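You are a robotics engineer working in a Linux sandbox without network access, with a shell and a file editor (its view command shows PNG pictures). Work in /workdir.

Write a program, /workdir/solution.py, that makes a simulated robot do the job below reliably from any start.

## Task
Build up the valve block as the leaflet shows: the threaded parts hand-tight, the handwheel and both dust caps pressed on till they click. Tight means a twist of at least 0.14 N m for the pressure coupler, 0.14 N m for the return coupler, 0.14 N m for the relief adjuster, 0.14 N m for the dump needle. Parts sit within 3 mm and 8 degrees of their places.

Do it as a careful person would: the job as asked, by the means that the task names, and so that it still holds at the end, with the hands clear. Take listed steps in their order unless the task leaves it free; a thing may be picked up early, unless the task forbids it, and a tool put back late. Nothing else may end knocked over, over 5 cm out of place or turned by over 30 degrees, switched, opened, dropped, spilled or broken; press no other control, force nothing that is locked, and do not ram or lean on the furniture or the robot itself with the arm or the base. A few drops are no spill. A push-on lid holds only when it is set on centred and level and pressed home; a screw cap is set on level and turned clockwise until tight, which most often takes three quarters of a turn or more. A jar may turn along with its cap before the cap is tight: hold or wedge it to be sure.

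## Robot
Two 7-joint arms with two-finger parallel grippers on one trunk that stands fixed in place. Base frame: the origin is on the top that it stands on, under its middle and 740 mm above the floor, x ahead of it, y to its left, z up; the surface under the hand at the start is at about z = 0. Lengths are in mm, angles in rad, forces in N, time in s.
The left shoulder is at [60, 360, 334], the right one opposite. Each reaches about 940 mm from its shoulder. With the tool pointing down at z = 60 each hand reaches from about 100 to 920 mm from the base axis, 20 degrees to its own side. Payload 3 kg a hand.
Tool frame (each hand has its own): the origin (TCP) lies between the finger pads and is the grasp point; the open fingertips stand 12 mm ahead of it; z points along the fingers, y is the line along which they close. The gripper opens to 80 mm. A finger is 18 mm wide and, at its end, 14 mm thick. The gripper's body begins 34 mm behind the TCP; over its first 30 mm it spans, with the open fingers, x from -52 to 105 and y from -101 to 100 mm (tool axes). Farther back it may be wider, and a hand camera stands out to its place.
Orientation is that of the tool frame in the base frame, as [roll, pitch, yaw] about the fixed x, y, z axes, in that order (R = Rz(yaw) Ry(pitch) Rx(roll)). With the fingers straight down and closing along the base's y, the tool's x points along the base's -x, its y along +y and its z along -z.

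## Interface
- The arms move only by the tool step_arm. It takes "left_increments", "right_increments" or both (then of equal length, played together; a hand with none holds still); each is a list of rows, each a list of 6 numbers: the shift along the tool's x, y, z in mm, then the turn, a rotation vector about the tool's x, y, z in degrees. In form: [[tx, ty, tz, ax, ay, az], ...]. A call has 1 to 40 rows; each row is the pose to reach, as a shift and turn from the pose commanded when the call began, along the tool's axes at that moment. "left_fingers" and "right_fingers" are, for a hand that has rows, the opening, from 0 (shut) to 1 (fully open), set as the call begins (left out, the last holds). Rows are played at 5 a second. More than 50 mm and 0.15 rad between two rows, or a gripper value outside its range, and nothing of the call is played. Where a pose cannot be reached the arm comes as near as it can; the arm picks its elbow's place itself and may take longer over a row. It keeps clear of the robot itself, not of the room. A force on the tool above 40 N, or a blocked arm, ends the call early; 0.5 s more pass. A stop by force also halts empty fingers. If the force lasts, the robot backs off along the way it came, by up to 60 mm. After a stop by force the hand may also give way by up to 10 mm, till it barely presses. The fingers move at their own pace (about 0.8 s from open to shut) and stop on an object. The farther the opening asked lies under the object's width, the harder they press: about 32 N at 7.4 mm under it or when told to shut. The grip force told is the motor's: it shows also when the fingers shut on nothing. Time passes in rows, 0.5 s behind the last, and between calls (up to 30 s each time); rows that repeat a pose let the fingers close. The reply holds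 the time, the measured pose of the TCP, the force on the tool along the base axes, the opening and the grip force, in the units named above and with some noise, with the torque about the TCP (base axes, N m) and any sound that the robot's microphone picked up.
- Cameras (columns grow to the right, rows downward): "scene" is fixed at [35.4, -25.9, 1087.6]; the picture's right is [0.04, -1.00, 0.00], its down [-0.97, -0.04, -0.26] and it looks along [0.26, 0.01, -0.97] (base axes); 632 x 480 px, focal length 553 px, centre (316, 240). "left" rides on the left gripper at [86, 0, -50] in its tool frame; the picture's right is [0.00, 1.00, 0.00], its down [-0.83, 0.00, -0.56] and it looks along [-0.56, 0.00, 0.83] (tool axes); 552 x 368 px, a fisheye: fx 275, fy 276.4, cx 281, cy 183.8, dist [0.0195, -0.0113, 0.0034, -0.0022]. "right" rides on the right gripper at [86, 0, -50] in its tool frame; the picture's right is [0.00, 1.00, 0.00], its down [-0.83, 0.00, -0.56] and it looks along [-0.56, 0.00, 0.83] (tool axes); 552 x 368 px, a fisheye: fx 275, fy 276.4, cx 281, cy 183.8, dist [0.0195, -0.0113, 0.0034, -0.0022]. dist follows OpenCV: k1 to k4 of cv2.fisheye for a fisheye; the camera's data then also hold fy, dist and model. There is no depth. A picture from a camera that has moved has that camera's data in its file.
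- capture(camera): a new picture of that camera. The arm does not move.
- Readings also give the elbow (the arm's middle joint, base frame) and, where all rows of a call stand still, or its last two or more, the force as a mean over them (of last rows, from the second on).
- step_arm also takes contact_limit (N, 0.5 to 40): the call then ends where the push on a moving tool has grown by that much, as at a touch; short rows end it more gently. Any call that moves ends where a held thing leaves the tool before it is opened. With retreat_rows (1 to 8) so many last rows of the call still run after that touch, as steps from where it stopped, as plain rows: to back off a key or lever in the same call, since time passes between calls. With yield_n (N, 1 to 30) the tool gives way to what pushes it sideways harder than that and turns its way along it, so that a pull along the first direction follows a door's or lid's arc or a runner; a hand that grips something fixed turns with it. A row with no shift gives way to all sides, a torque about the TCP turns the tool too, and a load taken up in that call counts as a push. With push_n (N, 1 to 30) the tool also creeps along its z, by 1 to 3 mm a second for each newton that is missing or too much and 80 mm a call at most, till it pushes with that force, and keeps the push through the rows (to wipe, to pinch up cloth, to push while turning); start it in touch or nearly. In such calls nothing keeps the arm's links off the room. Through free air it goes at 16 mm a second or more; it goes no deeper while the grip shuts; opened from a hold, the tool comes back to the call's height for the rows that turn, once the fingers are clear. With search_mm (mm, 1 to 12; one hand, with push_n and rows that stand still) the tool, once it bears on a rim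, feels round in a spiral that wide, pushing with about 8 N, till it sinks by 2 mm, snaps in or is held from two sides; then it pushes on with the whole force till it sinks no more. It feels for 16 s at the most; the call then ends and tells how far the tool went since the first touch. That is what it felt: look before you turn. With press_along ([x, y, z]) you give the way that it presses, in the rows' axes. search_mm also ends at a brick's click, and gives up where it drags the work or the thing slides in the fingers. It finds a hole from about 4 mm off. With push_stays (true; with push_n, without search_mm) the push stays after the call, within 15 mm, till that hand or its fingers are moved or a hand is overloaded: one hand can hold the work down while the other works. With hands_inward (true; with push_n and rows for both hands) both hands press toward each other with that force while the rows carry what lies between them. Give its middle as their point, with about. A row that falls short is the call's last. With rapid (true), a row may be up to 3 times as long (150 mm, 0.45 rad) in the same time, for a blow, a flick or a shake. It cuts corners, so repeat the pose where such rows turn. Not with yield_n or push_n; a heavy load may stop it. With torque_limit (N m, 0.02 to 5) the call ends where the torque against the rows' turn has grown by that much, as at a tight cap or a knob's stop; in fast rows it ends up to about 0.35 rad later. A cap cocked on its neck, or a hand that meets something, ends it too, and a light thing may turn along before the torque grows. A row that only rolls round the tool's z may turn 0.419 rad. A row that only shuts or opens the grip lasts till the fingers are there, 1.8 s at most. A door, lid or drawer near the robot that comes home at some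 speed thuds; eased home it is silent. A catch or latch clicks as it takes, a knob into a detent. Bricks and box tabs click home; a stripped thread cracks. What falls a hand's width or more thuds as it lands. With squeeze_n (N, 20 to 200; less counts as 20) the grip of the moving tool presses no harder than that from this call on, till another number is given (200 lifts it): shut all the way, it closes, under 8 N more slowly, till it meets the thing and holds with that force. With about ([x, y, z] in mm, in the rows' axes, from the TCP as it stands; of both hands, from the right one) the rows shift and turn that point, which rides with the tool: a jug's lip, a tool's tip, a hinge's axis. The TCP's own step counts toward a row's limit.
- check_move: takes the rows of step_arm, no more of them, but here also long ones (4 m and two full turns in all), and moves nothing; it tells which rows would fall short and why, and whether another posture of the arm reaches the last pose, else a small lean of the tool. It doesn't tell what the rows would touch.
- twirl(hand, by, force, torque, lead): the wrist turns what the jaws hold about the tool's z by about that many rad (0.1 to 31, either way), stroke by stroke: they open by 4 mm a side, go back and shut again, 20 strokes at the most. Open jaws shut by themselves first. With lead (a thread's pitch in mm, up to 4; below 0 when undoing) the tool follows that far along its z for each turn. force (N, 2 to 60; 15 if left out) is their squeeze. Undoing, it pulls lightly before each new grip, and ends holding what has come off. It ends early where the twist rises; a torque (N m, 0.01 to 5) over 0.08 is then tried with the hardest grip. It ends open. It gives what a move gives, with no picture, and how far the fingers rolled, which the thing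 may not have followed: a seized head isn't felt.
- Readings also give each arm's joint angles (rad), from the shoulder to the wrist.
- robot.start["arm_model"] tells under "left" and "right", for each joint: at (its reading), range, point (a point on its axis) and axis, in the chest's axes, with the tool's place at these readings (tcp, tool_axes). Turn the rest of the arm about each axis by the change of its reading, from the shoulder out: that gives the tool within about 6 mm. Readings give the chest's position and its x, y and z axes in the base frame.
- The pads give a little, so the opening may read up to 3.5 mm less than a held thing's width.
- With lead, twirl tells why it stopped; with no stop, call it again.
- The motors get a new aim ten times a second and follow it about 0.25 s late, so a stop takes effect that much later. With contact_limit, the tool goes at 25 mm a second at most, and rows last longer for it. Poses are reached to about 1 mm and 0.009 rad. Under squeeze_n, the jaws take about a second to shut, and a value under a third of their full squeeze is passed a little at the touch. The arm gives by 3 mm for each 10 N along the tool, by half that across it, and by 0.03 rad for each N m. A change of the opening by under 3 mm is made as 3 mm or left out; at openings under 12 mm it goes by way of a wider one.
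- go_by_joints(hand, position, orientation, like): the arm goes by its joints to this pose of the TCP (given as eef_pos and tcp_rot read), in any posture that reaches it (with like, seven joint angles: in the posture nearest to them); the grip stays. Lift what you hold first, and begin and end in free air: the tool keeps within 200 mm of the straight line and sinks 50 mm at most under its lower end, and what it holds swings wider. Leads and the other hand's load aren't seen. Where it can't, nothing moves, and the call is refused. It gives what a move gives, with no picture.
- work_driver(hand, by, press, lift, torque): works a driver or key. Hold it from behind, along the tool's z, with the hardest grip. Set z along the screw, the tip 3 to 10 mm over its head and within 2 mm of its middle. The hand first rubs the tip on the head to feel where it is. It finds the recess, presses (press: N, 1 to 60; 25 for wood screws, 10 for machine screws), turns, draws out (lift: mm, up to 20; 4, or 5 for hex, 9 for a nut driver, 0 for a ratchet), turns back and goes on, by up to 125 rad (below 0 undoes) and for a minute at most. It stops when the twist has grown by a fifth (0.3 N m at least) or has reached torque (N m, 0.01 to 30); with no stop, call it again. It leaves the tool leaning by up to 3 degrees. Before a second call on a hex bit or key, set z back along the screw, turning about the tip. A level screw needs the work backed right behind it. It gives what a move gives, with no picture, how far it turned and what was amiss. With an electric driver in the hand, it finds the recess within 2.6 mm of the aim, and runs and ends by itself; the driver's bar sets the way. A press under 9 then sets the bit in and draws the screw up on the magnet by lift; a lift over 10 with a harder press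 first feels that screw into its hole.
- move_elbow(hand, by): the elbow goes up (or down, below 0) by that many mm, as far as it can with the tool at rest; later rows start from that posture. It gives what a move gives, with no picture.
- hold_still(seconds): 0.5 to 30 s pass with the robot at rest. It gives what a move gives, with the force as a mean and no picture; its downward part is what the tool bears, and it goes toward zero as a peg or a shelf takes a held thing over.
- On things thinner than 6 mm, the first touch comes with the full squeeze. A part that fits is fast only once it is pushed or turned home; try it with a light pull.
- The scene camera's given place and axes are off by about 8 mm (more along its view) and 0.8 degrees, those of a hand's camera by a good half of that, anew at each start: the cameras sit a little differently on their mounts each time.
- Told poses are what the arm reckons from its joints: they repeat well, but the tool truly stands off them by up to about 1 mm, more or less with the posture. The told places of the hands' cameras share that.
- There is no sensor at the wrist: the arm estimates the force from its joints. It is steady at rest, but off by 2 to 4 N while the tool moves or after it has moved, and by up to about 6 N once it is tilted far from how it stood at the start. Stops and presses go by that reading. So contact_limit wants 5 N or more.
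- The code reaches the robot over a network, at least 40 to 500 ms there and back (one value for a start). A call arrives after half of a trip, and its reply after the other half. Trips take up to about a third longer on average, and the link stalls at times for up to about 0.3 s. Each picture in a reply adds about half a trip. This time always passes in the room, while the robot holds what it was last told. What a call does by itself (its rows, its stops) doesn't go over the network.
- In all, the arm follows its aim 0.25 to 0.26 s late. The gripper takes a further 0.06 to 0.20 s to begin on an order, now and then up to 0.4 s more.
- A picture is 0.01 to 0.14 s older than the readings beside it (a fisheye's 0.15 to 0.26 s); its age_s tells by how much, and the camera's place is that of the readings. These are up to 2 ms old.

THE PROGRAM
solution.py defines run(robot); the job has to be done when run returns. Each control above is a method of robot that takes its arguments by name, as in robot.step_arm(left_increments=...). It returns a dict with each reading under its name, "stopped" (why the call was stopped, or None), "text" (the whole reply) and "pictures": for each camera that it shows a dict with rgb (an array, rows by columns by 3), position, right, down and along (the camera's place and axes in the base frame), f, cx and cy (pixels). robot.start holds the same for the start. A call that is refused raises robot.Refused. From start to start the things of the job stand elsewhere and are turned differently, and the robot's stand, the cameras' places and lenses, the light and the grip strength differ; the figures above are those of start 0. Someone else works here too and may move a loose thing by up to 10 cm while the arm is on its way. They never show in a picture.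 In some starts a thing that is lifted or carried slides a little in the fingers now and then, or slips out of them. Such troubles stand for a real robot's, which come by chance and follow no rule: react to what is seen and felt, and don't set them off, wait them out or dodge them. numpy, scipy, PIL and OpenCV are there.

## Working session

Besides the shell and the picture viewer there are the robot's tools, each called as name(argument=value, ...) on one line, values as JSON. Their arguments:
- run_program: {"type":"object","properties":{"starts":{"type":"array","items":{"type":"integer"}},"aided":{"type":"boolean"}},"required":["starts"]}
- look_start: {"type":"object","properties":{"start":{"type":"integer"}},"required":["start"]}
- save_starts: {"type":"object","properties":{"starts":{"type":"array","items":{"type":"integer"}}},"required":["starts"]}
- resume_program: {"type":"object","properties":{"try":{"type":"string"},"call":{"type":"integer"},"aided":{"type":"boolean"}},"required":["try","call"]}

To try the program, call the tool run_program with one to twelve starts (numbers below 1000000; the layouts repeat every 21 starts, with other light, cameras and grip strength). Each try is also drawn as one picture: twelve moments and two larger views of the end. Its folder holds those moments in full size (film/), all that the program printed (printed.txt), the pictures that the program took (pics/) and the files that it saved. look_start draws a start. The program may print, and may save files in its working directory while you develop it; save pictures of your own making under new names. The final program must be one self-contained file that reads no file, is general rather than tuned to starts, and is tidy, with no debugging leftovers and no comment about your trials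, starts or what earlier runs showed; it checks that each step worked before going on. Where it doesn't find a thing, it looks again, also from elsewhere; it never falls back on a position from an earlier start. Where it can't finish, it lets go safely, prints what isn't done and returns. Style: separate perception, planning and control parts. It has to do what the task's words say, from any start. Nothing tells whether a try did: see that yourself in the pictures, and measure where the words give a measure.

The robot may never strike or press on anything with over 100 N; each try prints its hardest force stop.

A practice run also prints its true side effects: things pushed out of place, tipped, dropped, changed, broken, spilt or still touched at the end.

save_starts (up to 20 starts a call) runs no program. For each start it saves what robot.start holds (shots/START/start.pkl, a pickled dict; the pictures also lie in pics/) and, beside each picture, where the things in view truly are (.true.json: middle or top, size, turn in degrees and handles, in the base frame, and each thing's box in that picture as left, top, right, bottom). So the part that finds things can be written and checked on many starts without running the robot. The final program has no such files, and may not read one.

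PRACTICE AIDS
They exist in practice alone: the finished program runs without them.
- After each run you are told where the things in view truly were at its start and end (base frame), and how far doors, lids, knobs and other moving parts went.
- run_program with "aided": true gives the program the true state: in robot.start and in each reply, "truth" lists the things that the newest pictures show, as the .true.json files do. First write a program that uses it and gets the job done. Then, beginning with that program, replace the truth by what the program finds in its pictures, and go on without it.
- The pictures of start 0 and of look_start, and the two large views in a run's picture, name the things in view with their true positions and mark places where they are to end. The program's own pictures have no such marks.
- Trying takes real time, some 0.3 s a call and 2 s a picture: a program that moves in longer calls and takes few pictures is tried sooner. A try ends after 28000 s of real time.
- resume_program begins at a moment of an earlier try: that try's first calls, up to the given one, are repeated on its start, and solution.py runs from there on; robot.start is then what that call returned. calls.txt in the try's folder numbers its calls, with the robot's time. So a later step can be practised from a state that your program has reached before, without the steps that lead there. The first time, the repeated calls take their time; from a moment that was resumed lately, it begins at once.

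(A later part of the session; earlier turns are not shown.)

```bash
cd /workdir && cat src/45_plan.py
```

```text
# ======================================================================================
# Planning: viewpoints, grasps and the ways to them
# ======================================================================================

PARKED = np.array([-2.1, -0.1, 0.0, 1.9, 0.0, 1.3, -0.8])
YAWS = np.arange(-180, 180, 15)
WRIST_SPHERE = (0, 0, -200, 66)
RELEASE_GAP = 14.0                           # how much the fingers open to let go
BY_THE_ENDS = 7.0                            # what it costs to take a lying part by its two ends,
BY_RAKING = 7.0                              # and to let one finger draw a part to the middle of the wide open hand
NUDGE, NUDGE_POSES = (35.0, 90.0), 4         # how far a finger pushes a part that lies where no grasp fits
CRUISING = LOOSE_HEIGHT + 2                  # long moves keep over this height
STROKES = (120, 60)                          # these bring the pads back onto a hexagon's flats


def other(hand):
    return HANDS[1 - HANDS.index(hand)]


def lowest(pose, spheres):
    return (pose.apply(spheres[:, :3])[:, 2] - spheres[:, 3]).min()


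def part_spheres(item):
    """Spheres that fill a part."""
    inset = min(item.kind.radius, item.kind.height / 2) * 0.8
    heights = np.linspace(inset, item.kind.height - inset, 2 + item.kind.height // 14)
    return np.c_[item.pose.apply(np.outer(heights, UP)), item.kind.radius_at(heights)]


def about(point, yaw):
    """A turn about the upright through a point."""
    return level(*point, yaw) @ level(*-point)


def pointing_down(place, yaw):
    return place @ Pose(np.zeros(3), turn("z", yaw) @ DOWN)


def stacked(paths):
    """The places and the rotations of the poses along equally long paths."""
    return np.array([[pose.p for pose in path] for path in paths]), np.array([[pose.R for pose in path] for path in paths])


def way_out(goal, direction, over, rise=40):
    """Tool poses from the goal outward, till the tool has risen so far and all of the hand is over this height."""
    rise = max(rise, over - lowest(goal, np.r_[gripper_spheres(40), [WRIST_SPHERE]]))
    return [goal.shifted(direction * share * rise / direction[2]) for share in (0, 0.12, 0.3, 0.5, 0.75, 1)]


@dataclass
class Reach:
    """A way to a piece of work: by the joints to a posture in free air, then straight to the goal."""
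    hand: str
    posture: np.ndarray
    path: list                               # tool poses, from the goal out to free air
    cost: float
    stroke: float = 0.0                      # how far the hand has room to turn at its work
    grasp: "Grasp" = None                    # how it takes a part there,
    targets: list = None                     # where that part is to go,
    onward: "Reach" = None                   # and one way to bring it there

    @property
    def goal(self):
        return self.path[0]

    @property
    def hover(self):
        return self.path[-1]


@dataclass
class Grasp:
    """Tool poses that hold a part in the same way, and differ by a turn about its axis."""
    part: Item
    tools: list
    width: float
    opening: float
    cost: float

    def fits(self, width):
        """Whether fingers that read this opening hold the part as meant; the pads give, a hexagon has corners."""
        return -3.5 < width - self.width < 0.16 * self.width + 1

    def held(self, tool):
        """The part in the frame of one of the tool poses, once the closing fingers have centred it."""
        part = Item(self.part.kind, tool.inverse() @ self.part.pose)
        return Item(part.kind, part.pose.shifted((0, -part.centre[1], 0)))


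@dataclass
class Target:
    """A pose for a held part, and the height over which it is to be brought there."""
    pose: Pose
    over: float
    cost: float


def bearing(kind, in_hand):
    """The radius of the band that the pads would meet, and over what length they would bear on it."""
    heights = np.arange(0.5, kind.height)
    x, _, z = in_hand.apply(np.outer(heights, UP)).T
    radii = kind.radius_at(heights)
    beyond = np.max([PAD_X[0] - x, x - PAD_X[1], PAD_Z[0] - z, z - PAD_Z[1]], 0)
    if beyond.min() > 0:
        return 0.0, 0
    radius = radii[beyond < 2.5].max()
    return radius, int(((beyond <= 0) & (radii > radius - 0.9)).sum())


def grasps(item, floor):
    """Ways to take a part that rests on a floor of this height; their angles differ a little from call to call."""
    kind, styles, found = item.kind, [], []
    heading, swerve = np.degrees(np.arctan2(item.pose.z[1], item.pose.z[0])), RANDOM.uniform(-5, 5)

    def over_floor(point, yaw, pitch, aside=0):
        R = turn("z", yaw) @ turn("y", pitch + swerve * (pitch != 0)) @ DOWN
        tool = Pose(point - aside * R[:, 0], R)
        return tool.shifted(max(0, floor + FINGER_MARGIN - lowest(tool, FINGER_SPHERES)) * UP)

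    def spun(tool, step):
        """A standing part can be taken from all sides."""
        return [about(item.centre, yaw) @ tool for yaw in np.arange(swerve, 360 + swerve, step)] if item.stands else [tool]

    if item.stands:
        heights, asides = np.array([0, 4, 8, 11, 14, -5]) + kind.grip, (0, 3.5, -3.5, 6, -6, 9, -9, -12)
        for pitch, height, aside in grid((0, 15, -15, 25, -25, -33, 35, 45, 55, 65), heights, asides):
            tool = over_floor(item.centre + (height - kind.height / 2) * UP, 0, pitch, aside)
            styles.append((tool, abs(pitch) / 15 + abs(height - kind.grip) / 5 + abs(aside) / 3))
    else:
        for yaw, pitch, height in grid((0, 180), (-25, -15, 0, 15, 30, 45, 55), np.arange(6, kind.height + 5, 4)):
            styles.append((over_floor(item.pose.apply(height * UP), heading + yaw, pitch), abs(pitch) / 60 + abs(height - kind.grip) / 30))
    if abs(item.tilt - 90) < 12:
        for yaw, pitch, aside in grid((90, -90), (-25, -15, 0, 15, 30, 45), (0, 5, -5)):
            tool, cost = over_floor(item.centre, heading + yaw, pitch, aside), BY_THE_ENDS + abs(pitch) / 30 + abs(aside) / 3
            found.append(Grasp(item, [tool], kind.height, min(kind.height + 14, 80), cost))
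    for tool, cost in styles:
        radius, length = bearing(kind, tool.inverse() @ item.pose)
        if length >= 5:
            cost += max(0, 12 - length) / 3
            tools = spun(tool, 15 if cost < 5 else 6)
            found += [Grasp(item, tools, 2 * radius, 2.3 * radius + gap, cost + extra) for gap, extra in ((16, 0), (7, 2.5))]
            if kind.height < 2 * kind.radius or not item.stands:
                tools = [each for side in (-1, 1) for each in spun(tool @ level(0, side * (37.5 - kind.radius)), 6)]
                found.append(Grasp(item, tools, 2 * radius, 80, cost + BY_RAKING))
    return found


class Planner:
    """Works out where the arms are to go; it moves nothing."""

    def __init__(self, rig, bench):
        self.rig, self.bench = rig, bench

    def space(self, hand, opening, without=(), other_posture=PARKED):
        centres, radii, _ = self.rig.chains[other(hand)].spheres([other_posture], gripper_spheres(80))
        solids = self.rig.mast + self.rig.feet + self.bench.obstacles(without)
        return Space(self.rig.chains[hand], gripper_spheres(opening), solids, self.rig.guards, (centres[0], radii))

    def airspace(self, hand, opening=80, held=None, other_posture=PARKED):
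        """The space for long moves, which keeps over loose parts whether they are known or not."""
        space = self.space(hand, opening, (), other_posture)
        space.solids.append(box(level(0, 0), (-500, -1500, -10), (1500, 1500, CRUISING - 18)))
        space.solids += [item.hull().grown(8) for item in self.bench.loose + self.bench.fitted if item.top > CRUISING - 26]
        if held:
            space.tool_spheres = np.r_[space.tool_spheres, part_spheres(held)]
        return space

    def crowding(self, hand, postures):
        """How far the wrist comes within a hand's breadth of the other arm's column, where moves get refused."""
        centres, radii, links = self.rig.chains[hand].spheres(postures, gripper_spheres(0))
        gaps = np.linalg.norm(centres[:, links >= 4, :2] - self.rig.chains[other(hand)].shoulder[:2], axis=-1) - radii[links >= 4]
        return np.maximum(170 - gaps.min(1), 0)

    def effort(self, hand, postures):
        """What it costs to go to these postures and to work in them."""
        chain, moved = self.rig.chains[hand], np.abs(self.rig.posture(other(hand)) - PARKED).max() > 0.3
        shunned = sum(np.abs(postures - posture)[:, :5].max(1) < 0.4 for posture in self.rig.refused[hand])
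        elbow_aside = np.abs(np.sin(postures[:, 1]) * np.sin(postures[:, 2]))
        return (0.2 * np.linalg.norm(postures - self.rig.posture(hand), axis=1) + 0.3 * moved + 4 * shunned
                + self.crowding(hand, postures) / 40 + 3 * np.clip(elbow_aside - 0.4, 0, 1)
                + 5 * np.clip(0.35 - chain.room(postures), 0, 1) + 3 * np.clip(np.abs(postures[:, 4]) - 1.5, 0, 0.6))

    def reach(self, hand, space, paths, costs=0.0, seeds=6):
        """The best of these paths, which have equally many tool poses, that the arm can follow."""
        if not paths:
            return None
        chain = space.chain
        p, R = stacked(paths)
        cost = costs + space.tightness(p, R) + np.abs(p[:, 0, 1] - chain.shoulder[1]) / 900
        for pose in self.rig.barred:
            cost[(np.linalg.norm(p[:, 0] - pose.p, axis=1) < 5) & ((R[:, 0] * pose.R).sum((1, 2)) > 2.98)] = np.inf
        clear = np.flatnonzero(np.isfinite(cost))
        clear = clear[np.argsort(cost[clear])][:30]
        if not len(clear):
            return None
        seeds = max(seeds, 24 // len(clear))
        which = np.repeat(clear, seeds)
        postures, cost = chain.seeds(p[which, 0]), cost[which]
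        postures[::seeds] = self.rig.posture(hand)
        strain = np.zeros(len(which))
        for index in range(p.shape[1]):
            before = postures
            postures, good = chain.solve(p[which, index], R[which, index], before, *((8, 0.0) if index else ()))
            good &= (chain.room(postures) > 0.06) & ((np.abs(postures - before).max(1) < 0.5) | (index == 0))
            which, postures, cost, strain = which[good], postures[good], cost[good], strain[good]
            gap = space.gaps(postures)[:, 2:].min(1) if len(which) else strain
            strain = np.maximum(strain, 0.06 * np.clip(20 - gap, 0, 20) + self.effort(hand, postures))
            which, postures, cost, strain = which[gap > 0], postures[gap > 0], cost[gap > 0], strain[gap > 0]
            if not len(which):
                return None
        best = np.argmin(cost + strain)
        return Reach(hand, postures[best], paths[which[best]], (cost + strain)[best])

    def viewpoints(self, points, distance, times, most, hands=HANDS, along=None):
        """Poses from which each point is seen so many times, from differing sides, about so far, and best along a line."""
        options = []
        for count, elevations, dip in ((90 + 8 * most, (40, 88), 12), (600, (28, 60), 40)):
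            if len(options) < 8:
                options += [place for hand in hands for place in self._camera_places(hand, points, distance, count, elevations, dip)]
        if not options:
            return []
        cameras = [option.goal @ CAMERA for option in options]
        eyes = np.array([camera.p for camera in cameras])[:, None]
        local = np.array([camera.inverse().apply(points) for camera in cameras])
        across, downward = (np.degrees(np.arctan2(local[..., axis], local[..., 2])) for axis in (0, 1))
        quality = np.clip(3.2 - 2 * np.linalg.norm(local, axis=-1) / distance, 0, 1)
        quality *= (np.abs(across) < 46) & (np.abs(downward - 5) < 26)
        quality *= in_sight(self.rig.outline() + (self.bench.obstacles(self.bench.loose) if self.bench.leaflet else []), eyes, points)
        directions, costs = unit(points - eyes), np.array([option.cost for option in options])
        if along is not None:
            quality *= np.where(np.abs(directions @ along) > 0.55, 1, 0.3)
        wanting, chosen = np.full(len(points), float(times)), []
        while len(chosen) < most:
            gains = np.minimum(quality, wanting).sum(1)
            best = np.argmax(gains / (3 + costs))
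            if gains[best] < 0.05 * len(points) / most:
                break
            chosen.append(options[best])
            wanting = np.maximum(wanting - quality[best], 0)
            novelty = np.minimum(np.linalg.norm(directions - directions[best], axis=-1) / 0.7, 1)
            quality = quality * np.where(quality[best] > 0, novelty, 1)
            costs = costs + [0.5 * (option.hand != options[best].hand) * (len(chosen) == 1) for option in options]
        return self._tour(chosen)

    def _camera_places(self, hand, points, distance, count, elevations, dip):
        """Random places that a hand can look at the points from, with its camera's side lowered by up to this dip."""
        targets = points[RANDOM.integers(len(points), size=count)]
        azimuth, elevation = RANDOM.uniform(-180, 180, count), RANDOM.uniform(*elevations, count)
        R = turn("z", azimuth + RANDOM.normal(0, 12, count)) @ turn("y", np.clip(elevation - 62, -dip, 25)) @ DOWN
        p = targets - distance * (turn("z", azimuth) @ turn("y", elevation))[:, :, 0] - R @ CAMERA.p
        p[:, 2] = np.maximum(p[:, 2], CRUISING + 18)
        space, which = self.airspace(hand), np.tile(np.arange(count), 2)
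        seeds = space.chain.seeds(p[which])
        seeds[:, 4] = np.clip(seeds[:, 4], -0.5, 0.5)
        postures, good = space.chain.solve(p[which], R[which], seeds)
        good &= (space.chain.room(postures) > 0.12) & (space.gaps(postures).min(1) > 14) & (np.abs(postures[:, 4]) < 1.8)
        costs = self.effort(hand, postures) + np.abs(p[which, 1] - space.chain.shoulder[1]) / 400
        return [Reach(hand, postures[i], [Pose(p[which[i]], R[which[i]])], costs[i]) for i in np.flatnonzero(good)]

    def _tour(self, reaches):
        """The reaches hand by hand, each time the nearest next."""
        tour = []
        for hand in sorted(HANDS, key=lambda hand: -np.abs(self.rig.posture(hand) - PARKED).max()):
            left, posture = [reach for reach in reaches if reach.hand == hand], self.rig.posture(hand)
            while left:
                tour.append(left.pop(int(np.argmin([np.linalg.norm(reach.posture - posture) for reach in left]))))
                posture = tour[-1].posture
        return tour

    def picking(self, hand, item, grasp):
        """The best way for this hand to one of the grasp's tool poses, and out again with the part."""
        space, paths, costs = self.space(hand, grasp.opening, [item]), [], []
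        space.tool_spheres = gripper_spheres(*np.arange(grasp.opening, grasp.width, -25))
        roomy = np.isfinite(space.tightness(*stacked([[tool] for tool in grasp.tools])))
        if not roomy.any():
            return None
        spheres = part_spheres(item)
        rise = max(CRUISING - lowest(level(0, 0), spheres), 40)
        apart = [solid for solid in space.solids if (distance_to([solid], spheres[:, :3]) > spheres[:, 3] - 1).all()]
        for tool in compress(grasp.tools, roomy):
            held = part_spheres(grasp.held(tool))
            for index, way in enumerate([UP] if tool.z[2] < -0.99 else [-tool.z, UP]):
                path = way_out(tool, way, CRUISING, rise)
                if (distance_to(apart, np.array([pose.apply(held[:, :3]) for pose in path])) > held[:, 3] - 1).all():
                    paths.append(path)
                    costs.append(0.3 * index)
        return self.reach(hand, space, paths, np.array(costs))

    def placing(self, hand, held, width, targets):
        """The best way to bring a held part to one of the targets, turned to any yaw."""
        away = held.pose.R.T @ UP
        in_hand = held.pose @ level(0, 0, 0, np.degrees(np.arctan2(away[1] * (abs(away[0]) > 0.2), away[0])))
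        paths, costs = [], []
        for target in targets:
            part = Item(held.kind, target.pose)
            first = way_out(target.pose @ in_hand.inverse(), UP, max(target.over, part.top + 18), target.over - part.bottom)
            for spin in (about(part.centre, yaw) for yaw in YAWS):
                paths.append([spin @ tool for tool in first])
                costs.append(target.cost + (spin @ target.pose).z[0] + np.hypot(*target.pose.z[:2]))
        return self.reach(hand, self.space(hand, width + RELEASE_GAP), paths, np.array(costs))

    def headroom(self):
        """The height from which the hand comes down to the ports."""
        return max([BLOCK.size[2]] + [item.top for item in self.bench.fitted]) + 25

    def seat_targets(self, step):
        """Where a part may be let go at its port. One that drops in may be let go higher at need."""
        lifts = (0, 4, 8, 13) if step.fastening == "none" else (0,)
        return [Target(self.bench.seat(step, step.entry + lift), self.headroom(), lift / 5) for lift in lifts]

    def free_targets(self, kind, tilt, avoid):
        """Roomy places to set a part down and take it anew, away from a place that did not serve."""
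        spots = grid(range(300, 541, 30), range(-600, 601, 30), (0,))
        room = distance_to(self.rig.outline() + self.bench.obstacles(), spots + 10 * UP)
        far = np.linalg.norm(spots - self.bench.block.p, axis=1)
        cost = np.clip(110 - room, 0, None) / 20 + far / 300 + 9 * (np.linalg.norm(spots - avoid, axis=1) < 50)
        chosen = []
        for _ in range(3):
            chosen.append(Target(kind.resting(spots[cost.argmin()] + UP, 0, tilt), CRUISING, cost.min()))
            cost = cost + 9 * (np.linalg.norm(spots - spots[cost.argmin()], axis=1) < 120)
        return chosen

    def board_targets(self, kind, tilt):
        """Places near the boards' edges, where the hand can come in lower than on the bench."""
        return [Target(kind.resting(self.bench.place(board).apply((x, y, board.size[2] + 1)), 0, tilt), CRUISING, 2)
                for board in (POPPET_BOARD, COUPLER_BOARD)
                for x, y in ((0, board.size[1] - 16), (0, 16 - board.size[1]))]

    def transfer(self, item, targets):
        """The best pick of a part from which the same hand can set it at one of the targets, or None."""
        best, floor = None, self.bench.floor_under(item)
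        ends = [item, item.reversed()] if item.kind.reversible and item.tilt > 35 else [item]
        hands = sorted(HANDS, key=lambda hand: abs(self.rig.chains[hand].shoulder[1] - item.centre[1]))
        for grasp in sorted((grasp for end in ends for grasp in grasps(end, floor)), key=lambda grasp: grasp.cost):
            for hand in hands:
                budget = (best.cost if best else np.inf) - grasp.cost
                pick = self.picking(hand, item, grasp) if budget > 3 else None
                if pick and pick.cost < budget - 1:
                    place = self.placing(hand, grasp.held(pick.goal), grasp.width, targets)
                    if place and pick.cost + place.cost < budget:
                        best = replace(pick, cost=grasp.cost + pick.cost + place.cost, grasp=grasp, targets=targets, onward=place)
        return best

    def fetching(self, item, seats):
        """A transfer to a part's seat, or to a handier place first where that is much the easier."""
        direct = self.transfer(item, seats)
        detour = None if direct and direct.cost < 11 else self.restaging(item)
        return direct if direct and not (detour and detour.cost + 5 < direct.cost) else detour

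    def restaging(self, item):
        """A transfer that brings a part nearer to standing upright where both hands can get at it."""
        kind, lying = item.kind, 90 + item.kind.lean
        if item.tilt < 35:
            return self.transfer(item, self.free_targets(kind, 0, item.centre))
        if item.tilt > 145:
            return self.transfer(item, self.free_targets(kind, lying, item.centre) + self.board_targets(kind, lying))
        return self.transfer(item, self.free_targets(kind, lying, item.centre))

    def hindrance(self, item):
        """The nearest loose part that may keep the hands from this one, and that can itself be moved."""
        near = [part for part in self.bench.loose if 0 < np.linalg.norm(part.centre - item.centre) < 140]
        alone = Planner(self.rig, replace(self.bench, loose=[item]))
        if near and (alone.restaging(item) or not self.nudging(item)):
            return next(filter(self.restaging, sorted(near, key=lambda part: np.linalg.norm(part.centre - item.centre))), None)
        return None

    def nudging(self, item):
        """A way for one finger of the open hand to push a part out of a tight place. The path starts where the push ends."""
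        ways, lengths = turn("z", np.arange(0, 360, 5))[:, :, 0], np.linspace(RANDOM.uniform(*NUDGE), 0, NUDGE_POSES)
        solids, spheres = self.rig.outline() + self.bench.obstacles([item]), part_spheres(item)
        gaps = distance_to(solids, spheres[:, :3] + (ways[:, None] * lengths[:, None])[:, :, None]) - spheres[:, 3]
        ways = ways[(gaps > np.minimum(gaps[:, -1:], 0) - 1).all((1, 2))]
        if not len(ways):
            return None
        ways, floor, paths = RANDOM.choice(ways, 2000), self.bench.floor_under(item), []
        for way, (yaw, pitch, roll) in zip(ways, RANDOM.uniform((0, -30, -45), (360, 60, 45), (len(ways), 3))):
            tool = Pose(np.zeros(3), turn("z", yaw) @ turn("y", pitch) @ turn("x", roll) @ DOWN)
            tip = min(tool.apply(grid((0,), (-47, 47), (8,))), key=lambda tip: tip[2])
            behind = (item.kind.depth(frame_along(way).T @ item.pose.z) + 17) * way
            start = tool.shifted((item.centre - behind - tip) * (1, 1, 0) + (floor + 2.5 - lowest(tool, gripper_spheres(80))) * UP)
            paths.append([start.shifted(length * way) for length in lengths[:-1]] + way_out(start, UP, CRUISING))
        room = distance_to(solids, (item.centre + lengths[0] * ways)[:, None] + np.outer((0, 50), UP))
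        costs = self.space(HANDS[0], 80).tightness(*stacked([path[NUDGE_POSES - 1:] for path in paths])) - np.minimum(room, 100).sum(1) / 15
        reaches = [self.reach(hand, self.space(hand, 80, [item]), paths, costs + RANDOM.uniform(0, 5, len(costs))) for hand in HANDS]
        return min(filter(None, reaches), key=lambda reach: reach.cost, default=None)

    def _at_port(self, step, opening, paths):
        """The best way along one of these paths, by an arm that is not folded to its joints' ends if that can be."""
        reaches = [self.reach(hand, self.space(hand, opening, self.bench.stack(step)), paths) for hand in HANDS]
        return min(filter(None, reaches), default=None,
                   key=lambda reach: reach.cost - 15 * min(self.rig.chains[reach.hand].room(reach.posture), 0.3))

    def turning(self, step):
        """A way to a threaded part in its port with room for a stroke, which ends at the path's start."""
        for stroke, lift in product(STROKES, (0, 2)):
            tool = self.bench.seat(step, step.home + step.kind.grip + lift)
            paths = [[pointing_down(tool, yaw - back) for back in np.arange(stroke, 0, -10)]
                     + way_out(pointing_down(tool, yaw), UP, self.headroom()) for yaw in range(-180, 180, 10)]
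            reach = self._at_port(step, step.kind.twirl_opening, paths)
            if reach:
                return replace(reach, stroke=stroke)
        return None

    def touching(self, step):
        """A way for the fingers down onto the top of a part in its port, and to both sides of one that drops in."""
        tool = self.bench.seat(step, max(step.home + step.kind.height + 1, BLOCK.size[2] + FINGERTIP + 2.5))
        opening = (2 * step.kind.radius + 12) * (step.fastening == "none")
        return self._at_port(step, opening, [way_out(pointing_down(tool, yaw), UP, self.headroom()) for yaw in YAWS])
```

```bash
cd /workdir && cat src/50_rig.py src/60_look.py
```

```text
# ======================================================================================
# Control: the robot's moves and readings
# ======================================================================================

class Slipped(Trouble):
    """The part that was held has left the fingers."""


class Blocked(Trouble):
    """The arm cannot go where it was to go; it stands in free air."""


class Rig:
    """The robot's controls, in terms of poses in the base frame."""

    def __init__(self, robot):
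        self.robot, self.reply, self.sounds = robot, robot.start, ""
        self.chains = {hand: Chain(hand, robot.start) for hand in HANDS}
        self.mounts = {hand: CAMERA for hand in HANDS}
        self.aims = {hand: self.pose(hand) for hand in HANDS}        # rows count from the pose last commanded
        self.passed = {hand: [] for hand in HANDS}
        self.refused = {hand: [] for hand in HANDS}                  # postures that the arms could not go to
        self.barred = []                                             # tool poses that they could not follow a path to
        self.mast = mast_solids()
        self.feet = [solid for chain in self.chains.values() for solid in foot_solids(chain.shoulder)]
        self.guards = [solid for chain in self.chains.values() for solid in guard_solids(chain.shoulder)]

    def outline(self):
        """The parts of the robot that never move out of a camera's way."""
        return self.mast + self.feet + [cylinder(level(*chain.shoulder[:2]), 65, 140, 400) for chain in self.chains.values()]

    def pose(self, hand):
        return Pose(np.array(self.reply[f"{hand}_eef_pos"], float),
                    Rotation.from_euler("xyz", self.reply[f"{hand}_tcp_rot"]).as_matrix())

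    def posture(self, hand):
        return np.array(self.reply[f"{hand}_joint angles"], float)

    def width(self, hand):
        return self.reply[f"{hand}_width"]

    def ask(self, control, **arguments):
        """Call one of the robot's controls, and note what it heard."""
        try:
            reply = getattr(self.robot, control)(**arguments)
        except self.robot.Refused as refusal:
            raise Blocked(f"the robot refused: {refusal}") from None
        self.sounds += str(reply.get("heard", ""))
        return reply

    def order(self, control, **arguments):
        """Give one order. Returns why it was stopped, or an empty text."""
        self.reply = self.ask(control, **arguments)
        stop = self.reply["stopped"] or ""
        if "left the tool" in stop:
            self.aims = {hand: self.pose(hand) for hand in HANDS}
            raise Slipped("the part slipped out of the fingers")
        return stop

    def travel(self, hand, space, posture):
        """Go to a posture by the joints, round whatever is in the way."""
        trouble = Blocked("found no clear way for the arm")
        for margin, stride in ((15, 1.6), (25, 0.6), (6, 0.6)):
            route = space.route(self.posture(hand), posture, margin, self.passed[hand][-12:])
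            try:
                for waypoint in route or ():
                    self._stride(hand, waypoint, stride)
                if route:
                    return
            except Blocked as refusal:
                trouble = refusal
        self.refused[hand].append(posture)
        raise trouble

    def _stride(self, hand, goal, stride):
        self.passed[hand].append(self.posture(hand))
        postures = np.linspace(self.posture(hand), goal, int(np.abs(goal - self.posture(hand)).max() / stride) + 2)
        for before, posture in zip(postures, postures[1:]):
            stop = self._step(hand, posture)
            if stop:
                self.refused[hand].append(goal)
                self._step(hand, before)
                raise Trouble(stop)

    def _step(self, hand, posture):
        """Goes by the joints; a short way that is refused so, near the robot's body, may still be open to rows."""
        try:
            return self._by_joints(hand, posture)
        except Blocked:
            span = np.abs(posture - self.posture(hand)).max()
            if span > 0.65:
                raise
        path = [self.chains[hand].tool(q) for q in np.linspace(self.posture(hand), posture, int(span / 0.018) + 3)[1:]]
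        return self._ended(hand, path[-1], self._rows(hand, self.check(hand, path), None))

    def _by_joints(self, hand, posture):
        tool = self.chains[hand].tool(posture)
        stop = self.order("go_by_joints", hand=hand, position=tool.p.tolist(), like=posture.tolist(),
                          orientation=Rotation.from_matrix(tool.R).as_euler("xyz").tolist())
        return self._ended(hand, self.pose(hand) if stop else tool, stop)

    def _ended(self, hand, aim, stop):
        """Notes the pose that a hand is now told to hold; after a stop by force, that is where it stands."""
        self.aims[hand] = self.pose(hand) if "now the measured one" in stop else aim
        return stop

    def check(self, hand, path):
        """Asks whether the tool can follow these poses from where it stands. Returns the rows for them."""
        rows = np.array([figures_of(self.aims[hand].inverse() @ pose) for pose in path])
        if "fall short" in self.ask("check_move", **{f"{hand}_increments": rows.tolist()})["text"]:
            self.barred.append(path[-1])
            raise Blocked("the hand would fall short of its work")
        return rows

    def glide(self, hand, goal, pace=15.0, opening=None, **options):
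        """Move the tool straight to a pose, by `pace` mm a row. Returns why it stopped short, if it did."""
        start = self.aims[hand]
        whole = figures_of(start.inverse() @ goal)
        count = 1 + int(max(np.linalg.norm(whole[:3]) / pace, np.linalg.norm(whole[3:]) / 8))
        stop = self._rows(hand, np.outer(np.linspace(0, 1, min(count, 40) + 1)[1:], whole), opening, **options)
        share = figures_of(start.inverse() @ self.pose(hand)) @ whole / max(whole @ whole, 1e-6) if stop else 1
        return self._ended(hand, start @ nudged(np.clip(share, 0, 1) * whole), stop)

    def lower(self, hand, goal, above, pace, limit):
        """Brings the tool from so far above down to a pose, making up on the way for how it lags behind its aim.

        It stops where it meets a force over the limit. Returns how far above the goal it ends.
        """
        lag = np.zeros(3)
        for point in (goal.shifted(above + 7 * unit(above)), goal.shifted(above)):
            self.glide(hand, point.shifted(lag), 8)
            lag += np.clip(point.p - self.pose(hand).p, -1, 1)
        self.glide(hand, goal.shifted(lag), pace, contact_limit=limit)
        return (self.pose(hand).p - goal.p) @ unit(above)

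    def fingers(self, hand, opening):
        """Open or shut the fingers, with the tool at rest. Returns the opening that they come to."""
        self._ended(hand, self.aims[hand], self._rows(hand, np.zeros((1, 6)), opening))
        return self.width(hand)

    def roll_to(self, hand, R):
        """Turn the tool about its own axis till it stands like this. Returns why it stopped short, if it did."""
        angle = figures_of(Pose(np.zeros(3), self.aims[hand].R.T @ R))[5]
        stop = self._rows(hand, np.outer(np.linspace(0, angle, int(abs(angle) / 23) + 2)[1:], np.eye(6)[5]), None)
        return self._ended(hand, self.aims[hand] @ level(0, 0, 0, angle), stop)

    def twirl(self, hand, angle):
        """Turn what stands between the fingers along its thread, and let go. Returns why it stopped, if it did."""
        start = self.aims[hand]
        stop = self.order("twirl", hand=hand, by=np.radians(angle), force=25, torque=TIGHT, lead=THREAD_PITCH)
        roll = figures_of(start.inverse() @ self.pose(hand))[5]
        return self._ended(hand, start @ level(0, 0, THREAD_PITCH * roll / 360, roll), stop)

    def _rows(self, hand, rows, opening, **options):
        if opening is not None:
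            options[f"{hand}_fingers"] = float(np.clip(opening / 80, 0, 1))
        return self.order("step_arm", **{f"{hand}_increments": rows.tolist()}, **options)

    def view(self, hand):
        self.order("hold_still", seconds=0.5)
        picture = self.ask("capture", camera=hand)["pictures"][hand]
        return View(hand, picture, self.pose(hand), self.mounts[hand], self.width(hand))


class Arms:
    """Brings a hand to its work and back; the other arm is parked meanwhile."""

    def __init__(self, rig, plan):
        self.rig, self.plan = rig, plan

    def rise(self, height):
        for hand in HANDS:
            tool = self.rig.pose(hand)
            if tool.p[2] < height:
                self.rig.glide(hand, tool.shifted((height - tool.p[2]) * UP), 25)

    def park(self, hand):
        if np.abs(self.rig.posture(hand) - PARKED).max() > 0.3:
            self.rig.travel(hand, self.plan.airspace(hand, 80, None, self.rig.posture(other(hand))), PARKED)

    def go(self, reach, held=None):
        self.park(other(reach.hand))
        self.rig.travel(reach.hand, self.plan.airspace(reach.hand, self.rig.width(reach.hand), held), reach.posture)

    @contextmanager
    def at(self, planning, held=None):
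        """The hand hovers over its work, and comes back there however the work ends.

        planning() searches for a reach at random; it is asked anew where it finds none, or one that the arm refuses.
        """
        for _ in range(8):
            reach = planning() or planning()
            if not reach:
                raise Blocked("found no room for the hand at its work")
            with suppress(Blocked):
                self.go(reach, held)
                self.rig.check(reach.hand, reach.path[::-1])
                break
        else:
            raise Blocked("found no way for the hand to its work")
        try:
            yield reach
        finally:
            self.withdraw(reach)

    def withdraw(self, reach):
        """Brings the hand back out to free air; where it is held fast, it lets go first."""
        if self.rig.glide(reach.hand, reach.hover, 10):
            self.rig.fingers(reach.hand, self.rig.width(reach.hand) + RELEASE_GAP)
            self.rig.glide(reach.hand, reach.hover, 10)


# ======================================================================================
# Control: looking round
# ======================================================================================

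class Lost(Trouble):
    """A part is nowhere to be found."""


class Lookout:
    """Takes the cameras to where they are needed, and keeps what is known of the bench up to date."""

    def __init__(self, arms):
        self.arms, self.rig, self.plan, self.bench = arms, arms.rig, arms.plan, arms.plan.bench
        self.trail = []                      # where parts were last seen or held before they went missing

    def watch(self, points, distance, times, most, **wishes):
        """Views of these points; from farther off where the arms cannot get so near."""
        views = []
        for factor in (1, 1.4, 1.9):
            for reach in self.plan.viewpoints(points, factor * distance, times, most, **wishes):
                with suppress(Trouble):
                    self.arms.go(reach)
                    if self.rig.width(reach.hand) < 75:
                        self.rig.fingers(reach.hand, 80)
                    views.append(self.rig.view(reach.hand))
            if len(views) >= 2:
                break
        return views

    def clues(self, views, wary=True):
        if not views:
            raise Blocked("cannot bring a camera to where it is needed")
        return [Clues(view, self.bench, self.rig.outline(), wary) for view in views]

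    def find_fixtures(self):
        """Finds the block and the leaflet, and calibrates the cameras on the block and the boards."""
        bench, views = self.bench, []
        for _ in range(3):
            bench.leaflet = None
            views += self.watch(grid(range(150, 701, 50), range(-500, 501, 50), (40,)), 520, 2, 4)
            bench.block = find_block(views)
            if bench.block:
                calibrate(views, bench, self.rig.mounts)
                bench.leaflet = find_leaflet(views, bench.block)
            if bench.leaflet:
                holes = np.array([hole.pose.p + 2 * UP for hole in bench.holes()])
                close = [view for hand, side in zip(HANDS, (1, -1))
                         for view in self.watch(holes[side * (holes[:, 1] - bench.block.p[1]) > -100], 180, 4, 6, hands=[hand])]
                if calibrate(views + close, bench, self.rig.mounts) > 0.7:
                    bench.leaflet = find_leaflet(views + close, bench.block) or bench.leaflet
                    return close
        raise Trouble("cannot find the valve block and its leaflet")

    def places(self, low, high, spacing):
        """Points just over the bench, between these corners, where a part could be."""
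        first, last = self.bench.block.p + WORK_AREA
        low, high = np.maximum(low, first), np.minimum(high, last)
        points = grid(*(np.arange(a + (b - a) % spacing / 2, b, spacing) for a, b in zip(low[:2], high[:2])), (0,))
        points[:, 2] = self.bench.floor(points) + 12
        return points[distance_to(self.rig.outline() + self.bench.stand(), points) > 10]

    def survey(self, views=()):
        """Finds all loose parts afresh."""
        low, high = self.bench.block.p + WORK_AREA
        clues = self.clues([*views, *self.watch(self.places(low, high, 40), 270, 2, 20)])
        self.bench.loose.clear()
        review(clues, self.bench)
        discover(clues, self.bench, low, high)

    def search(self, kind):
        """Looks for a missing part: round where it was last, then everywhere."""
        for spot, radius in [(spot, 120) for spot in self.trail[:-3:-1]] + [(spot, 240) for spot in self.trail[-1:]]:
            clues = self.clues(self.watch(self.places(spot - radius, spot + radius, 30), 230, 3, radius // 24))
            review(clues, self.bench)
            discover(clues, self.bench, spot - radius, spot + radius)
            if any(item.kind is kind for item in self.bench.loose):
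                return
        self.survey()

    def inspect(self, item):
        """Looks at a loose part from close by. Returns it as it is seen there, or None, and the clues."""
        body = item.pose.apply(grid((-5, 5), (-5, 5), np.linspace(5, item.kind.height, 3)))
        points = np.r_[self.places(item.centre - 45, item.centre + 45, 30), body]
        clues = self.clues(self.watch(points, 160, 2, 2, along=item.pose.z if item.kind.hollow and not item.stands else None))
        self.bench.loose.remove(item)
        review(clues, self.bench)
        unclaimed = deepcopy(clues)
        discover(clues, self.bench, item.centre - 30, item.centre + 30, item.kind)
        there = [seen for seen in self.bench.loose if seen.kind is item.kind and np.linalg.norm(seen.centre - item.centre) < 25]
        return (there[-1] if there else None), unclaimed

    def locate(self, kind):
        """A loose part of this kind, just seen from close by, and the clues that show it."""
        for searches in range(SEARCHES + 1):
            if searches:
                self.search(kind)
            for _ in range(3):
                best = max((item for item in self.bench.loose if item.kind is kind), key=lambda item: item.match, default=None)
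                if best:
                    item, clues = self.inspect(best)
                    if item:
                        return item, clues
                    self.trail.append(best.centre)
        raise Lost(f"cannot find the {kind.name}")

    def lose(self, item):
        """Notes that a loose part has left its place."""
        self.bench.loose.remove(item)
        self.trail.append(item.centre)

    def confirm(self, hand, item, clues):
        """A part that is about to be picked, as these clues and a last view from the hand over it show it."""
        last, = self.clues([self.rig.view(hand)], clues[0].wary)
        for known in self.bench.loose + self.bench.fitted:
            if known is not item:
                last.claim(known)
        seen = refit([last], item)
        aside = np.linalg.norm(np.cross(seen.centre - item.centre, unit(item.centre - last.view.camera.p)))
        if seen.match < 0 or (seen.match > CLEAR_MATCH and aside > 3.5):
            self.lose(item)
            raise Trouble(f"the {item.kind.name} is no longer where it was")
        return refit(clues + [last], item)

    def examine(self, item):
        """Finds out how a part stands that is known to be on its port. Returns the clues that show it."""
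        points = item.centre + grid((-15, 15), (-15, 15), (item.kind.height / 2,))
        clues = self.clues(self.watch(points, 150, 2, 2), False)
        item.pose = fit_part(clues, item, SLIDE, ((2, 4), (0.8, 1), (0.4, 1))).pose
        return clues
```

```bash
cd /workdir && cat src/70_work.py src/80_job.py; cat dev/w1.py
```

```text
# ======================================================================================
# Control: handling the parts
# ======================================================================================

class Balked(Trouble):
    """The fingers could not get round a part as planned."""


@dataclass
class Load:
    """A part between a hand's fingers, with its pose in the tool frame, and the transfer that it is part of."""
    hand: str
    part: Item
    width: float
    transfer: Reach


class Fitter:
    """Picks parts up, sets them in or down, screws them tight, presses them home and feels how they sit."""

    def __init__(self, lookout):
        self.lookout, self.arms, self.rig = lookout, lookout.arms, lookout.rig
        self.plan, self.bench = lookout.plan, lookout.bench
        self.load = None

    def pick(self, item, clues, planning):
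        """Takes a part up in the way that planning() gives. Returns the targets that it is then meant for."""
        rig = self.rig
        with self.arms.at(planning) as reach:
            hand, grasp, way = reach.hand, reach.grasp, reach.hover.p - reach.goal.p
            above = way * min(1, (item.top + 4 - lowest(reach.goal, FINGER_SPHERES)) / way[2])
            rig.glide(hand, reach.goal.shifted(above + 12 * unit(way)), opening=grasp.opening)
            goal = self.lookout.confirm(hand, item, clues).pose @ item.pose.inverse() @ reach.goal
            if rig.lower(hand, goal, above, 5, 8) > 1.5 or np.linalg.norm(rig.pose(hand).p - goal.p) > 3:
                rig.barred.append(reach.goal)
                raise Balked(f"the hand did not get all the way down to the {item.kind.name}")
            width = rig.fingers(hand, 0)
            if width > 2 and not grasp.fits(width):
                rig.fingers(hand, grasp.opening)
                raise Balked(f"the fingers did not close on the {item.kind.name} as they should")
            self.lookout.lose(item)
            if width <= 2:
                raise Trouble(f"the fingers closed on nothing where the {item.kind.name} seemed to be")
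            self.load = Load(hand, grasp.held(reach.goal), rig.width(hand), reach)
        if not -5 < rig.width(hand) - self.load.width < RELEASE_GAP / 2:
            raise Slipped(f"the {item.kind.name} did not come up with the hand")
        return reach.targets

    def nudge(self, item):
        """Pushes a loose part with one finger to where there is more room to take it."""
        rig = self.rig
        with self.arms.at(lambda: self.plan.nudging(item)) as reach:
            hand, start = reach.hand, reach.path[NUDGE_POSES - 1]
            rig.fingers(hand, 80)
            if rig.lower(hand, start, 25 * UP, 5, 8) < 1.5:
                rig.glide(hand, reach.goal, 5, contact_limit=8)
                item.pose = item.pose.shifted((rig.pose(hand).p - start.p) * (0.9, 0.9, 0))
                rig.glide(hand, start)

    def _carrying(self, targets):
        """The way to one of the targets; at need the one that was planned with the pick, or else the way back."""
        load = self.load
        known = load.transfer.onward if targets is load.transfer.targets else load.transfer
        return self.arms.at(lambda: self.plan.placing(load.hand, load.part, load.width, targets) or known, load.part)

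    def _release(self):
        load, self.load = self.load, None
        self.rig.fingers(load.hand, load.width + RELEASE_GAP)
        return Item(load.part.kind, self.rig.pose(load.hand) @ load.part.pose)

    def set_down(self, targets):
        with self._carrying(targets) as reach:
            self.rig.lower(reach.hand, reach.goal.shifted(-1.0 * UP), 20 * UP, 1.5, 6)
            self.bench.loose.append(self._release())

    def put_by(self):
        """Sets the held part down on a free place as it stood before, or else on what is under the hand."""
        hand, part = self.load.hand, self.load.transfer.grasp.part
        try:
            self.set_down(self.plan.free_targets(part.kind, round(part.tilt) if part.stands else 90 + part.kind.lean, part.centre))
        except Blocked:
            tool = self.rig.pose(hand)
            self.rig.glide(hand, tool.shifted(-tool.p[2] * UP), 10, contact_limit=6)
            self.lookout.trail.append(self._release().centre)
            self.rig.glide(hand, tool)

    def insert(self, step, seats):
        """Sets the held part in or on its port, feeling round where it does not go in at once, and lets go."""
        rig, load = self.rig, self.load
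        with self._carrying(seats) as reach:
            hand, foot = reach.hand, reach.goal @ load.part.pose
            above = (self.bench.mouth(step) + 6 - foot.p[2]) * UP
            rig.glide(hand, reach.goal.shifted(above + 12 * UP), 10)
            middle = reach.goal.shifted(block_drift(rig.view(hand), self.bench))
            shortfalls = []
            for aside in PROBES:
                shortfalls.append(rig.lower(hand, middle.shifted(aside), above, 1.5, 7))
                if shortfalls[-1] < 2.5 or rig.glide(hand, middle.shifted(aside + above), 5, contact_limit=20):
                    break                    # it is in, or the thread has caught it already
            else:
                if min(shortfalls) > 6:
                    raise Trouble(f"the {step} does not go in")
                rig.lower(hand, middle.shifted(PROBES[np.argmin(shortfalls)]), above, 1.5, 7)
            self._release()

    def screw(self, step):
        """Turns a threaded part clockwise, stroke by stroke. Returns whether it got tight."""
        with self.arms.at(lambda: self.plan.turning(step)) as reach:
            hand, rig, stroke = reach.hand, self.rig, reach.stroke
            rig.glide(hand, Pose(reach.goal.p + (step.entry - step.home) * UP, reach.hover.R), 8, step.kind.twirl_opening)
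            for _ in range(int(360 * ((step.entry - step.home) / THREAD_PITCH + 3) / stroke)):
                stop = rig.twirl(hand, stroke) or rig.roll_to(hand, reach.hover.R)
                if stop:
                    rig.fingers(hand, step.kind.twirl_opening)
                    if "rose to the torque" in stop or "hold nothing" in stop:
                        return "rose to the torque" in stop
                    rig.refused[hand].append(reach.posture)
                    raise Trouble(f"the turning was stopped: {stop}")
        return False

    def gauge(self, step):
        """Feels with the shut fingertips how high a part stands in its port; presses a push fit home first.

        Returns the height of its foot, or None where it is not there.
        """
        rig, kind = self.rig, step.kind
        with self.arms.at(lambda: self.plan.touching(step)) as reach:
            hand = reach.hand

            def touch(foot, pace, force):
                """Heads for the top of the part as if its foot were this high; returns how high that turns out to be."""
                depth = reach.goal.p[2] - FINGERTIP - kind.height - foot
                rig.glide(hand, reach.goal.shifted(-depth * UP), pace, contact_limit=force)
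                return rig.pose(hand).p[2] - FINGERTIP - kind.height

            rig.glide(hand, reach.hover, opening=0)
            foot = touch(step.entry + 2, 3, 8)
            if foot < step.entry + 3.5:
                foot = touch(step.home - 8, 0.6, 8)
            if step.fastening == "press" and step.home - 2 < foot < step.entry + 3.5:
                foot = touch(step.home - 15, 0.5, PRESS_FORCE)
            if step.fastening == "none" and abs(foot - step.home) < 3:
                rig.glide(hand, reach.goal.shifted(18 * UP))
                rig.fingers(hand, 2 * kind.radius + 12)
                rig.glide(hand, reach.goal, 5, contact_limit=8)
                girth = rig.fingers(hand, 0)
                rig.fingers(hand, 2 * kind.radius + 12)
                if abs(girth - 2 * kind.radius_at(kind.height) + 0.8) > 2:
                    return None
            return foot if foot > step.home - 3 else None


# ======================================================================================
# The job
# ======================================================================================

class Job:
    """The leaflet's steps in their order, each checked and tried anew where it went wrong."""

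    def __init__(self, robot):
        self.rig, self.bench = Rig(robot), Bench()
        self.plan = Planner(self.rig, self.bench)
        self.arms = Arms(self.rig, self.plan)
        self.lookout = Lookout(self.arms)
        self.fitter = Fitter(self.lookout)
        self.done = []
        self.placed = None                   # the current step's part, once it is at its port

    def build(self):
        self.arms.rise(350)
        self.lookout.survey(self.lookout.find_fixtures())
        for step in STEPS:
            self.fit(step)
            self.done.append(step)

    def fit(self, step):
        self.rig.barred, self.rig.sounds = [], ""
        for _ in range(ATTEMPTS):
            try:
                if not self.placed:
                    self.bring(step)
                return self.fasten(step)
            except Lost:
                raise
            except Trouble as trouble:
                print(f"{step}: {trouble}")
                self.empty_hand(step, isinstance(trouble, Slipped))
        raise Trouble(f"gave up on the {step}")

    def bring(self, step):
        """Fetches the step's part and sets it at its port, by way of another place if it lies awkwardly."""
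        seats, balks = self.plan.seat_targets(step), 0
        for _ in range(6):
            item, clues = self.lookout.locate(step.kind)
            try:
                targets = self.fitter.pick(item, clues, lambda: self.plan.fetching(item, seats))
            except (Balked, Blocked) as trouble:
                print(f"{step}: {trouble}")
                balks += 1
                if isinstance(trouble, Blocked) or balks % 3 == 0:
                    self.make_room(item)
                continue
            if targets is seats:
                self.fitter.insert(step, seats)
                return self.note_placed(step)
            self.fitter.set_down(targets)
        raise Trouble(f"cannot get a fitting grip on the {step.kind.name}")

    def make_room(self, item):
        """Moves a neighbour aside that keeps the hands from a part, or else the part itself."""
        neighbour = self.plan.hindrance(item)
        if not neighbour:
            return self.fitter.nudge(item)
        neighbour, clues = self.lookout.inspect(neighbour)
        if neighbour:
            self.move_aside(neighbour, clues)

    def move_aside(self, item, clues):
        self.fitter.set_down(self.fitter.pick(item, clues, lambda: self.plan.restaging(item)))

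    def note_placed(self, step):
        self.placed = Item(step.kind, self.bench.seat(step, step.home if step.fastening == "none" else step.entry))
        self.bench.fitted.append(self.placed)

    def note_gone(self):
        self.bench.fitted.remove(self.placed)
        self.lookout.trail.append(self.placed.centre)
        self.placed = None

    def fasten(self, step):
        """Screws or presses the placed part home, and checks how it sits."""
        tight = step.fastening != "screw" or self.fitter.screw(step)
        foot = self.fitter.gauge(step)
        if foot is None:
            self.note_gone()
            raise Trouble("it is not in its port")
        if foot > max(step.home + SEAT_TOLERANCE, step.entry * (step.fastening == "screw")):
            self.take_back(step, foot)
            raise Trouble(f"it stood {foot - step.home:.0f} mm too high")
        if not tight or foot > step.home + SEAT_TOLERANCE:
            raise Trouble("it is not tight yet")
        if step.fastening == "press" and "snap" not in self.rig.sounds:
            raise Trouble("it has not clicked yet")
        self.placed.pose, self.placed = self.bench.seat(step, step.home), None

    def take_back(self, step, foot):
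        """Takes a part that sits badly off its port, for a fresh start."""
        self.note_gone()
        item = Item(step.kind, self.bench.seat(step, foot))
        self.bench.loose.append(item)
        try:
            self.move_aside(item, self.lookout.examine(item))
        finally:
            if item in self.bench.loose:
                self.bench.loose.remove(item)
                self.note_placed(step)

    def empty_hand(self, step, slipped):
        """Sets down what is still held, or notes where it fell."""
        load = self.fitter.load
        if load and not slipped:
            with suppress(Trouble):
                self.fitter.put_by()
        if self.fitter.load:
            spot = self.rig.pose(load.hand).p
            self.lookout.trail.append(spot)
            self.fitter.load = None
            self.rig.fingers(load.hand, 80)
            if load.part.kind is step.kind and np.linalg.norm((spot - self.bench.seat(step, 0).p)[:2]) < 20:
                self.note_placed(step)

    def finish(self):
        for hand in HANDS:
            with suppress(Trouble):
                self.arms.park(hand)


def run(robot):
    job = Job(robot)
    try:
        job.build()
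    except Trouble as trouble:
        print(f"Stopped: {trouble}.")
    finally:
        job.finish()
        left = [str(step) for step in STEPS if step not in job.done]
        print("Not done: " + ", ".join(left) + "." if left else "The valve block is built up.")


# ---- dev logging wrapper ----
import pickle,time,traceback,resource,builtins
np.set_printoptions(precision=1,suppress=True,linewidth=200)
BYNAME={k.name:k for k in KINDS}
LOGF=open('log.txt','w'); META=[]; G={'calls':0,'tag':'','truth':[]}
def log(*a): builtins.print('%7.1f #%d'%(G['rig'].reply['clock'],G['calls']),*a,file=LOGF,flush=True)
def print(*a): builtins.print('%.0f #%d'%(G['rig'].reply['clock'],G['calls']),*a); log('PRINT',*a)
def near_truth(item):
    T=[t for t in G['truth'] or [] if t['name']==item.kind.name]
    return min(T,key=lambda t:np.linalg.norm(item.centre-t['centre'])) if T else None
def desc(i,R=np.eye(3)):
    if i is None: return 'None'
    t=near_truth(i); s=f"{i.kind.name} c{i.centre} tilt{i.tilt:.1f} m{i.match:.2f} s{i.support:.0f}"
    return s+(f" ERR{(i.centre-t['centre'])@R} ttilt{t.get('tilt')}" if t else '')
def wrap(cls,name,after=None,before=None):
    f=getattr(cls,name)
    def g(self,*a,**k):
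        old=G['tag']; G['tag']=old+'/'+name; b=before(self,*a,**k) if before else None
        try: r=f(self,*a,**k)
        finally: G['tag']=old
        if after: after(self,r,b,*a,**k)
        return r
    setattr(cls,name,g)
_order=Rig.order
def order(self,control,**k):
    G['rig']=self; G['calls']+=1; h=k.get('hand') or ('left' if 'left_increments' in k else 'right')
    try: s=_order(self,control,**k)
    except Trouble as e:
        G['calls']-=isinstance(e,Blocked); log('  !!',control,h,e,self.pose(h).p,self.posture(h).round(2).tolist(),np.round(k.get('like',0),2).tolist()); raise
    r=self.reply
    if control!='hold_still' and (control!='go_by_joints' or s or r.get('heard')):
        T=self.pose(h); log('   ',control,h,T.p,'yaw%.0f'%np.degrees(np.arctan2(T.R[1,0],T.R[0,0])),'w',self.width(h),'F',r[h+'_contact_force'],'M',r[h+'_moment'],{x:r[x] for x in r if x in('heard','fingers rolled','strokes')} or '',s.replace('the force on the tool changed by as much as was asked; the commanded pose now lies on the row\'s line, as far along as the tool got','contact')[:120],'OUT OF REACH' if 'out of reach' in r['text'] else '')
    return s
Rig.order=order
def view(self,hand):
    self.order("hold_still",seconds=0.5); r=self.robot.capture(camera=hand); G['calls']+=1; G['truth']=r.get('truth')
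    v=View(hand,r['pictures'][hand],self.pose(hand),self.mounts[hand],self.width(hand)); B=G['job'].bench; ld=G['job'].fitter.load
    P=lambda p:p and (p.p,p.R); I=lambda i:(i.kind.name,P(i.pose))
    META.append(dict(call=G['calls'],hand=hand,tag=G['tag'],tool=P(v.tool),mount=P(self.mounts[hand]),width=self.width(hand),truth=G['truth'],block=P(B.block),leaflet=P(B.leaflet),loose=[I(i) for i in B.loose],fitted=[I(i) for i in B.fitted],load=ld and I(ld.part),step=G.get('step')))
    return v
Rig.view=view
wrap(Lookout,'find_fixtures',lambda s,r,b:log('block',s.bench.block.p,'leaflet',s.bench.leaflet.p))
wrap(Lookout,'survey',lambda s,r,b,*a:log('survey missing',[k.name for k in s.bench.missing()],[(i.kind.name,i.centre.round().tolist(),round(i.tilt),round(float(i.match),2)) for i in s.bench.loose]))
wrap(Lookout,'search',lambda s,r,b,k:log('searched',k.name,[desc(i) for i in s.bench.loose if i.kind is k]))
wrap(Lookout,'inspect',lambda s,r,b,i:log('inspect',desc(r[0])))
wrap(Lookout,'examine',lambda s,r,b,i:log('examined',desc(i)))
wrap(Lookout,'confirm',lambda s,r,b,h,i,c:log('confirm',desc(r,s.rig.pose(h).R)))
def _check(s,hand,path):
    try: return _chk(s,hand,path)
    except Blocked: log('CHECK SHORT',hand,path[-1].p,path[-1].z,G['text'][-260:]); raise
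_chk=Rig.check; Rig.check=_check
_ask=Rig.ask
def ask(s,c,**k):
    if s.reply['clock']>LIMIT: raise TimeoutError('dev limit')
    r=_ask(s,c,**k); G['text']=r['text']; G['calls']+=c=='check_move'; return r
Rig.ask=ask; LIMIT=4500
def _tr(s,t,b,item,*a): log('plan',t and (t.hand,'pitch %.0f>%.0f'%(angle_between(t.goal.z,-UP),angle_between(t.onward.goal.z,-UP)),'w%.1f o%.1f cost %.1f %.1f tot %.1f'%(t.grasp.width,t.grasp.opening,t.grasp.cost,t.onward.cost,t.cost),'to',t.onward.goal.p.round().tolist()),'cpu %.0f'%time.process_time())
wrap(Planner,'transfer',_tr); wrap(Fitter,'pick')
for n in ('insert','set_down','screw','nudge'): wrap(Fitter,n,None,lambda s,*a,n=n:log(n))
def _gauged(s,r,b,st):
    t=None
    if G['truth'] is not None:
        h=min(HANDS,key=lambda h:np.linalg.norm(s.rig.pose(h).p-s.bench.block.p)); s.rig.view(h); t=near_truth(Item(st.kind,s.bench.seat(st,st.home)))
    log('GAUGE',st,r and round(r,1),'home',st.home,'true',t and (t['foot_top_z'],t['tilt'],np.round(t['centre']-s.bench.seat(st,0).p,1)[:2].tolist()))
wrap(Fitter,'gauge',_gauged,lambda s,st:log('gauge'))
_drift=block_drift
def block_drift(v,B):
    d=_drift(v,B); ld=G['job'].fitter.load; it=Item(ld.part.kind,v.tool@ld.part.pose)
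    log('HELD',ld.hand,desc(it,v.tool.R),'pitch %.0f'%angle_between(v.tool.z,-UP),'drift',d@v.tool.R,'yaw %.0f'%np.degrees(np.arctan2(v.tool.R[1,0],v.tool.R[0,0]))); return d
wrap(Rig,'lower',lambda s,r,b,h,goal,*a:log('LOWERED short %.1f'%r,'miss',(s.pose(h).p-goal.p)@goal.R))
_travel=Rig.travel
def travel(s,h,sp,q):
    try: _travel(s,h,sp,q)
    except Blocked as e: log('BLOCKED',h,e,s.posture(h).round(2).tolist(),q.round(2).tolist()); raise
Rig.travel=travel
def _step(s,st): G['step']=STEPS.index(st); log('=====',st)
wrap(Job,'bring',None,_step); wrap(Job,'fasten',None,_step)
_init=Job.__init__
def init(self,robot): _init(self,robot); G['job']=self; G['rig']=self.rig
Job.__init__=init
_run=run
def run(robot):
    try: _run(robot)
    finally:
        pickle.dump(META,open('meta.pkl','wb')); print('cpu %.0f mem %d'%(time.process_time(),resource.getrusage(0).ru_maxrss/1000))
```

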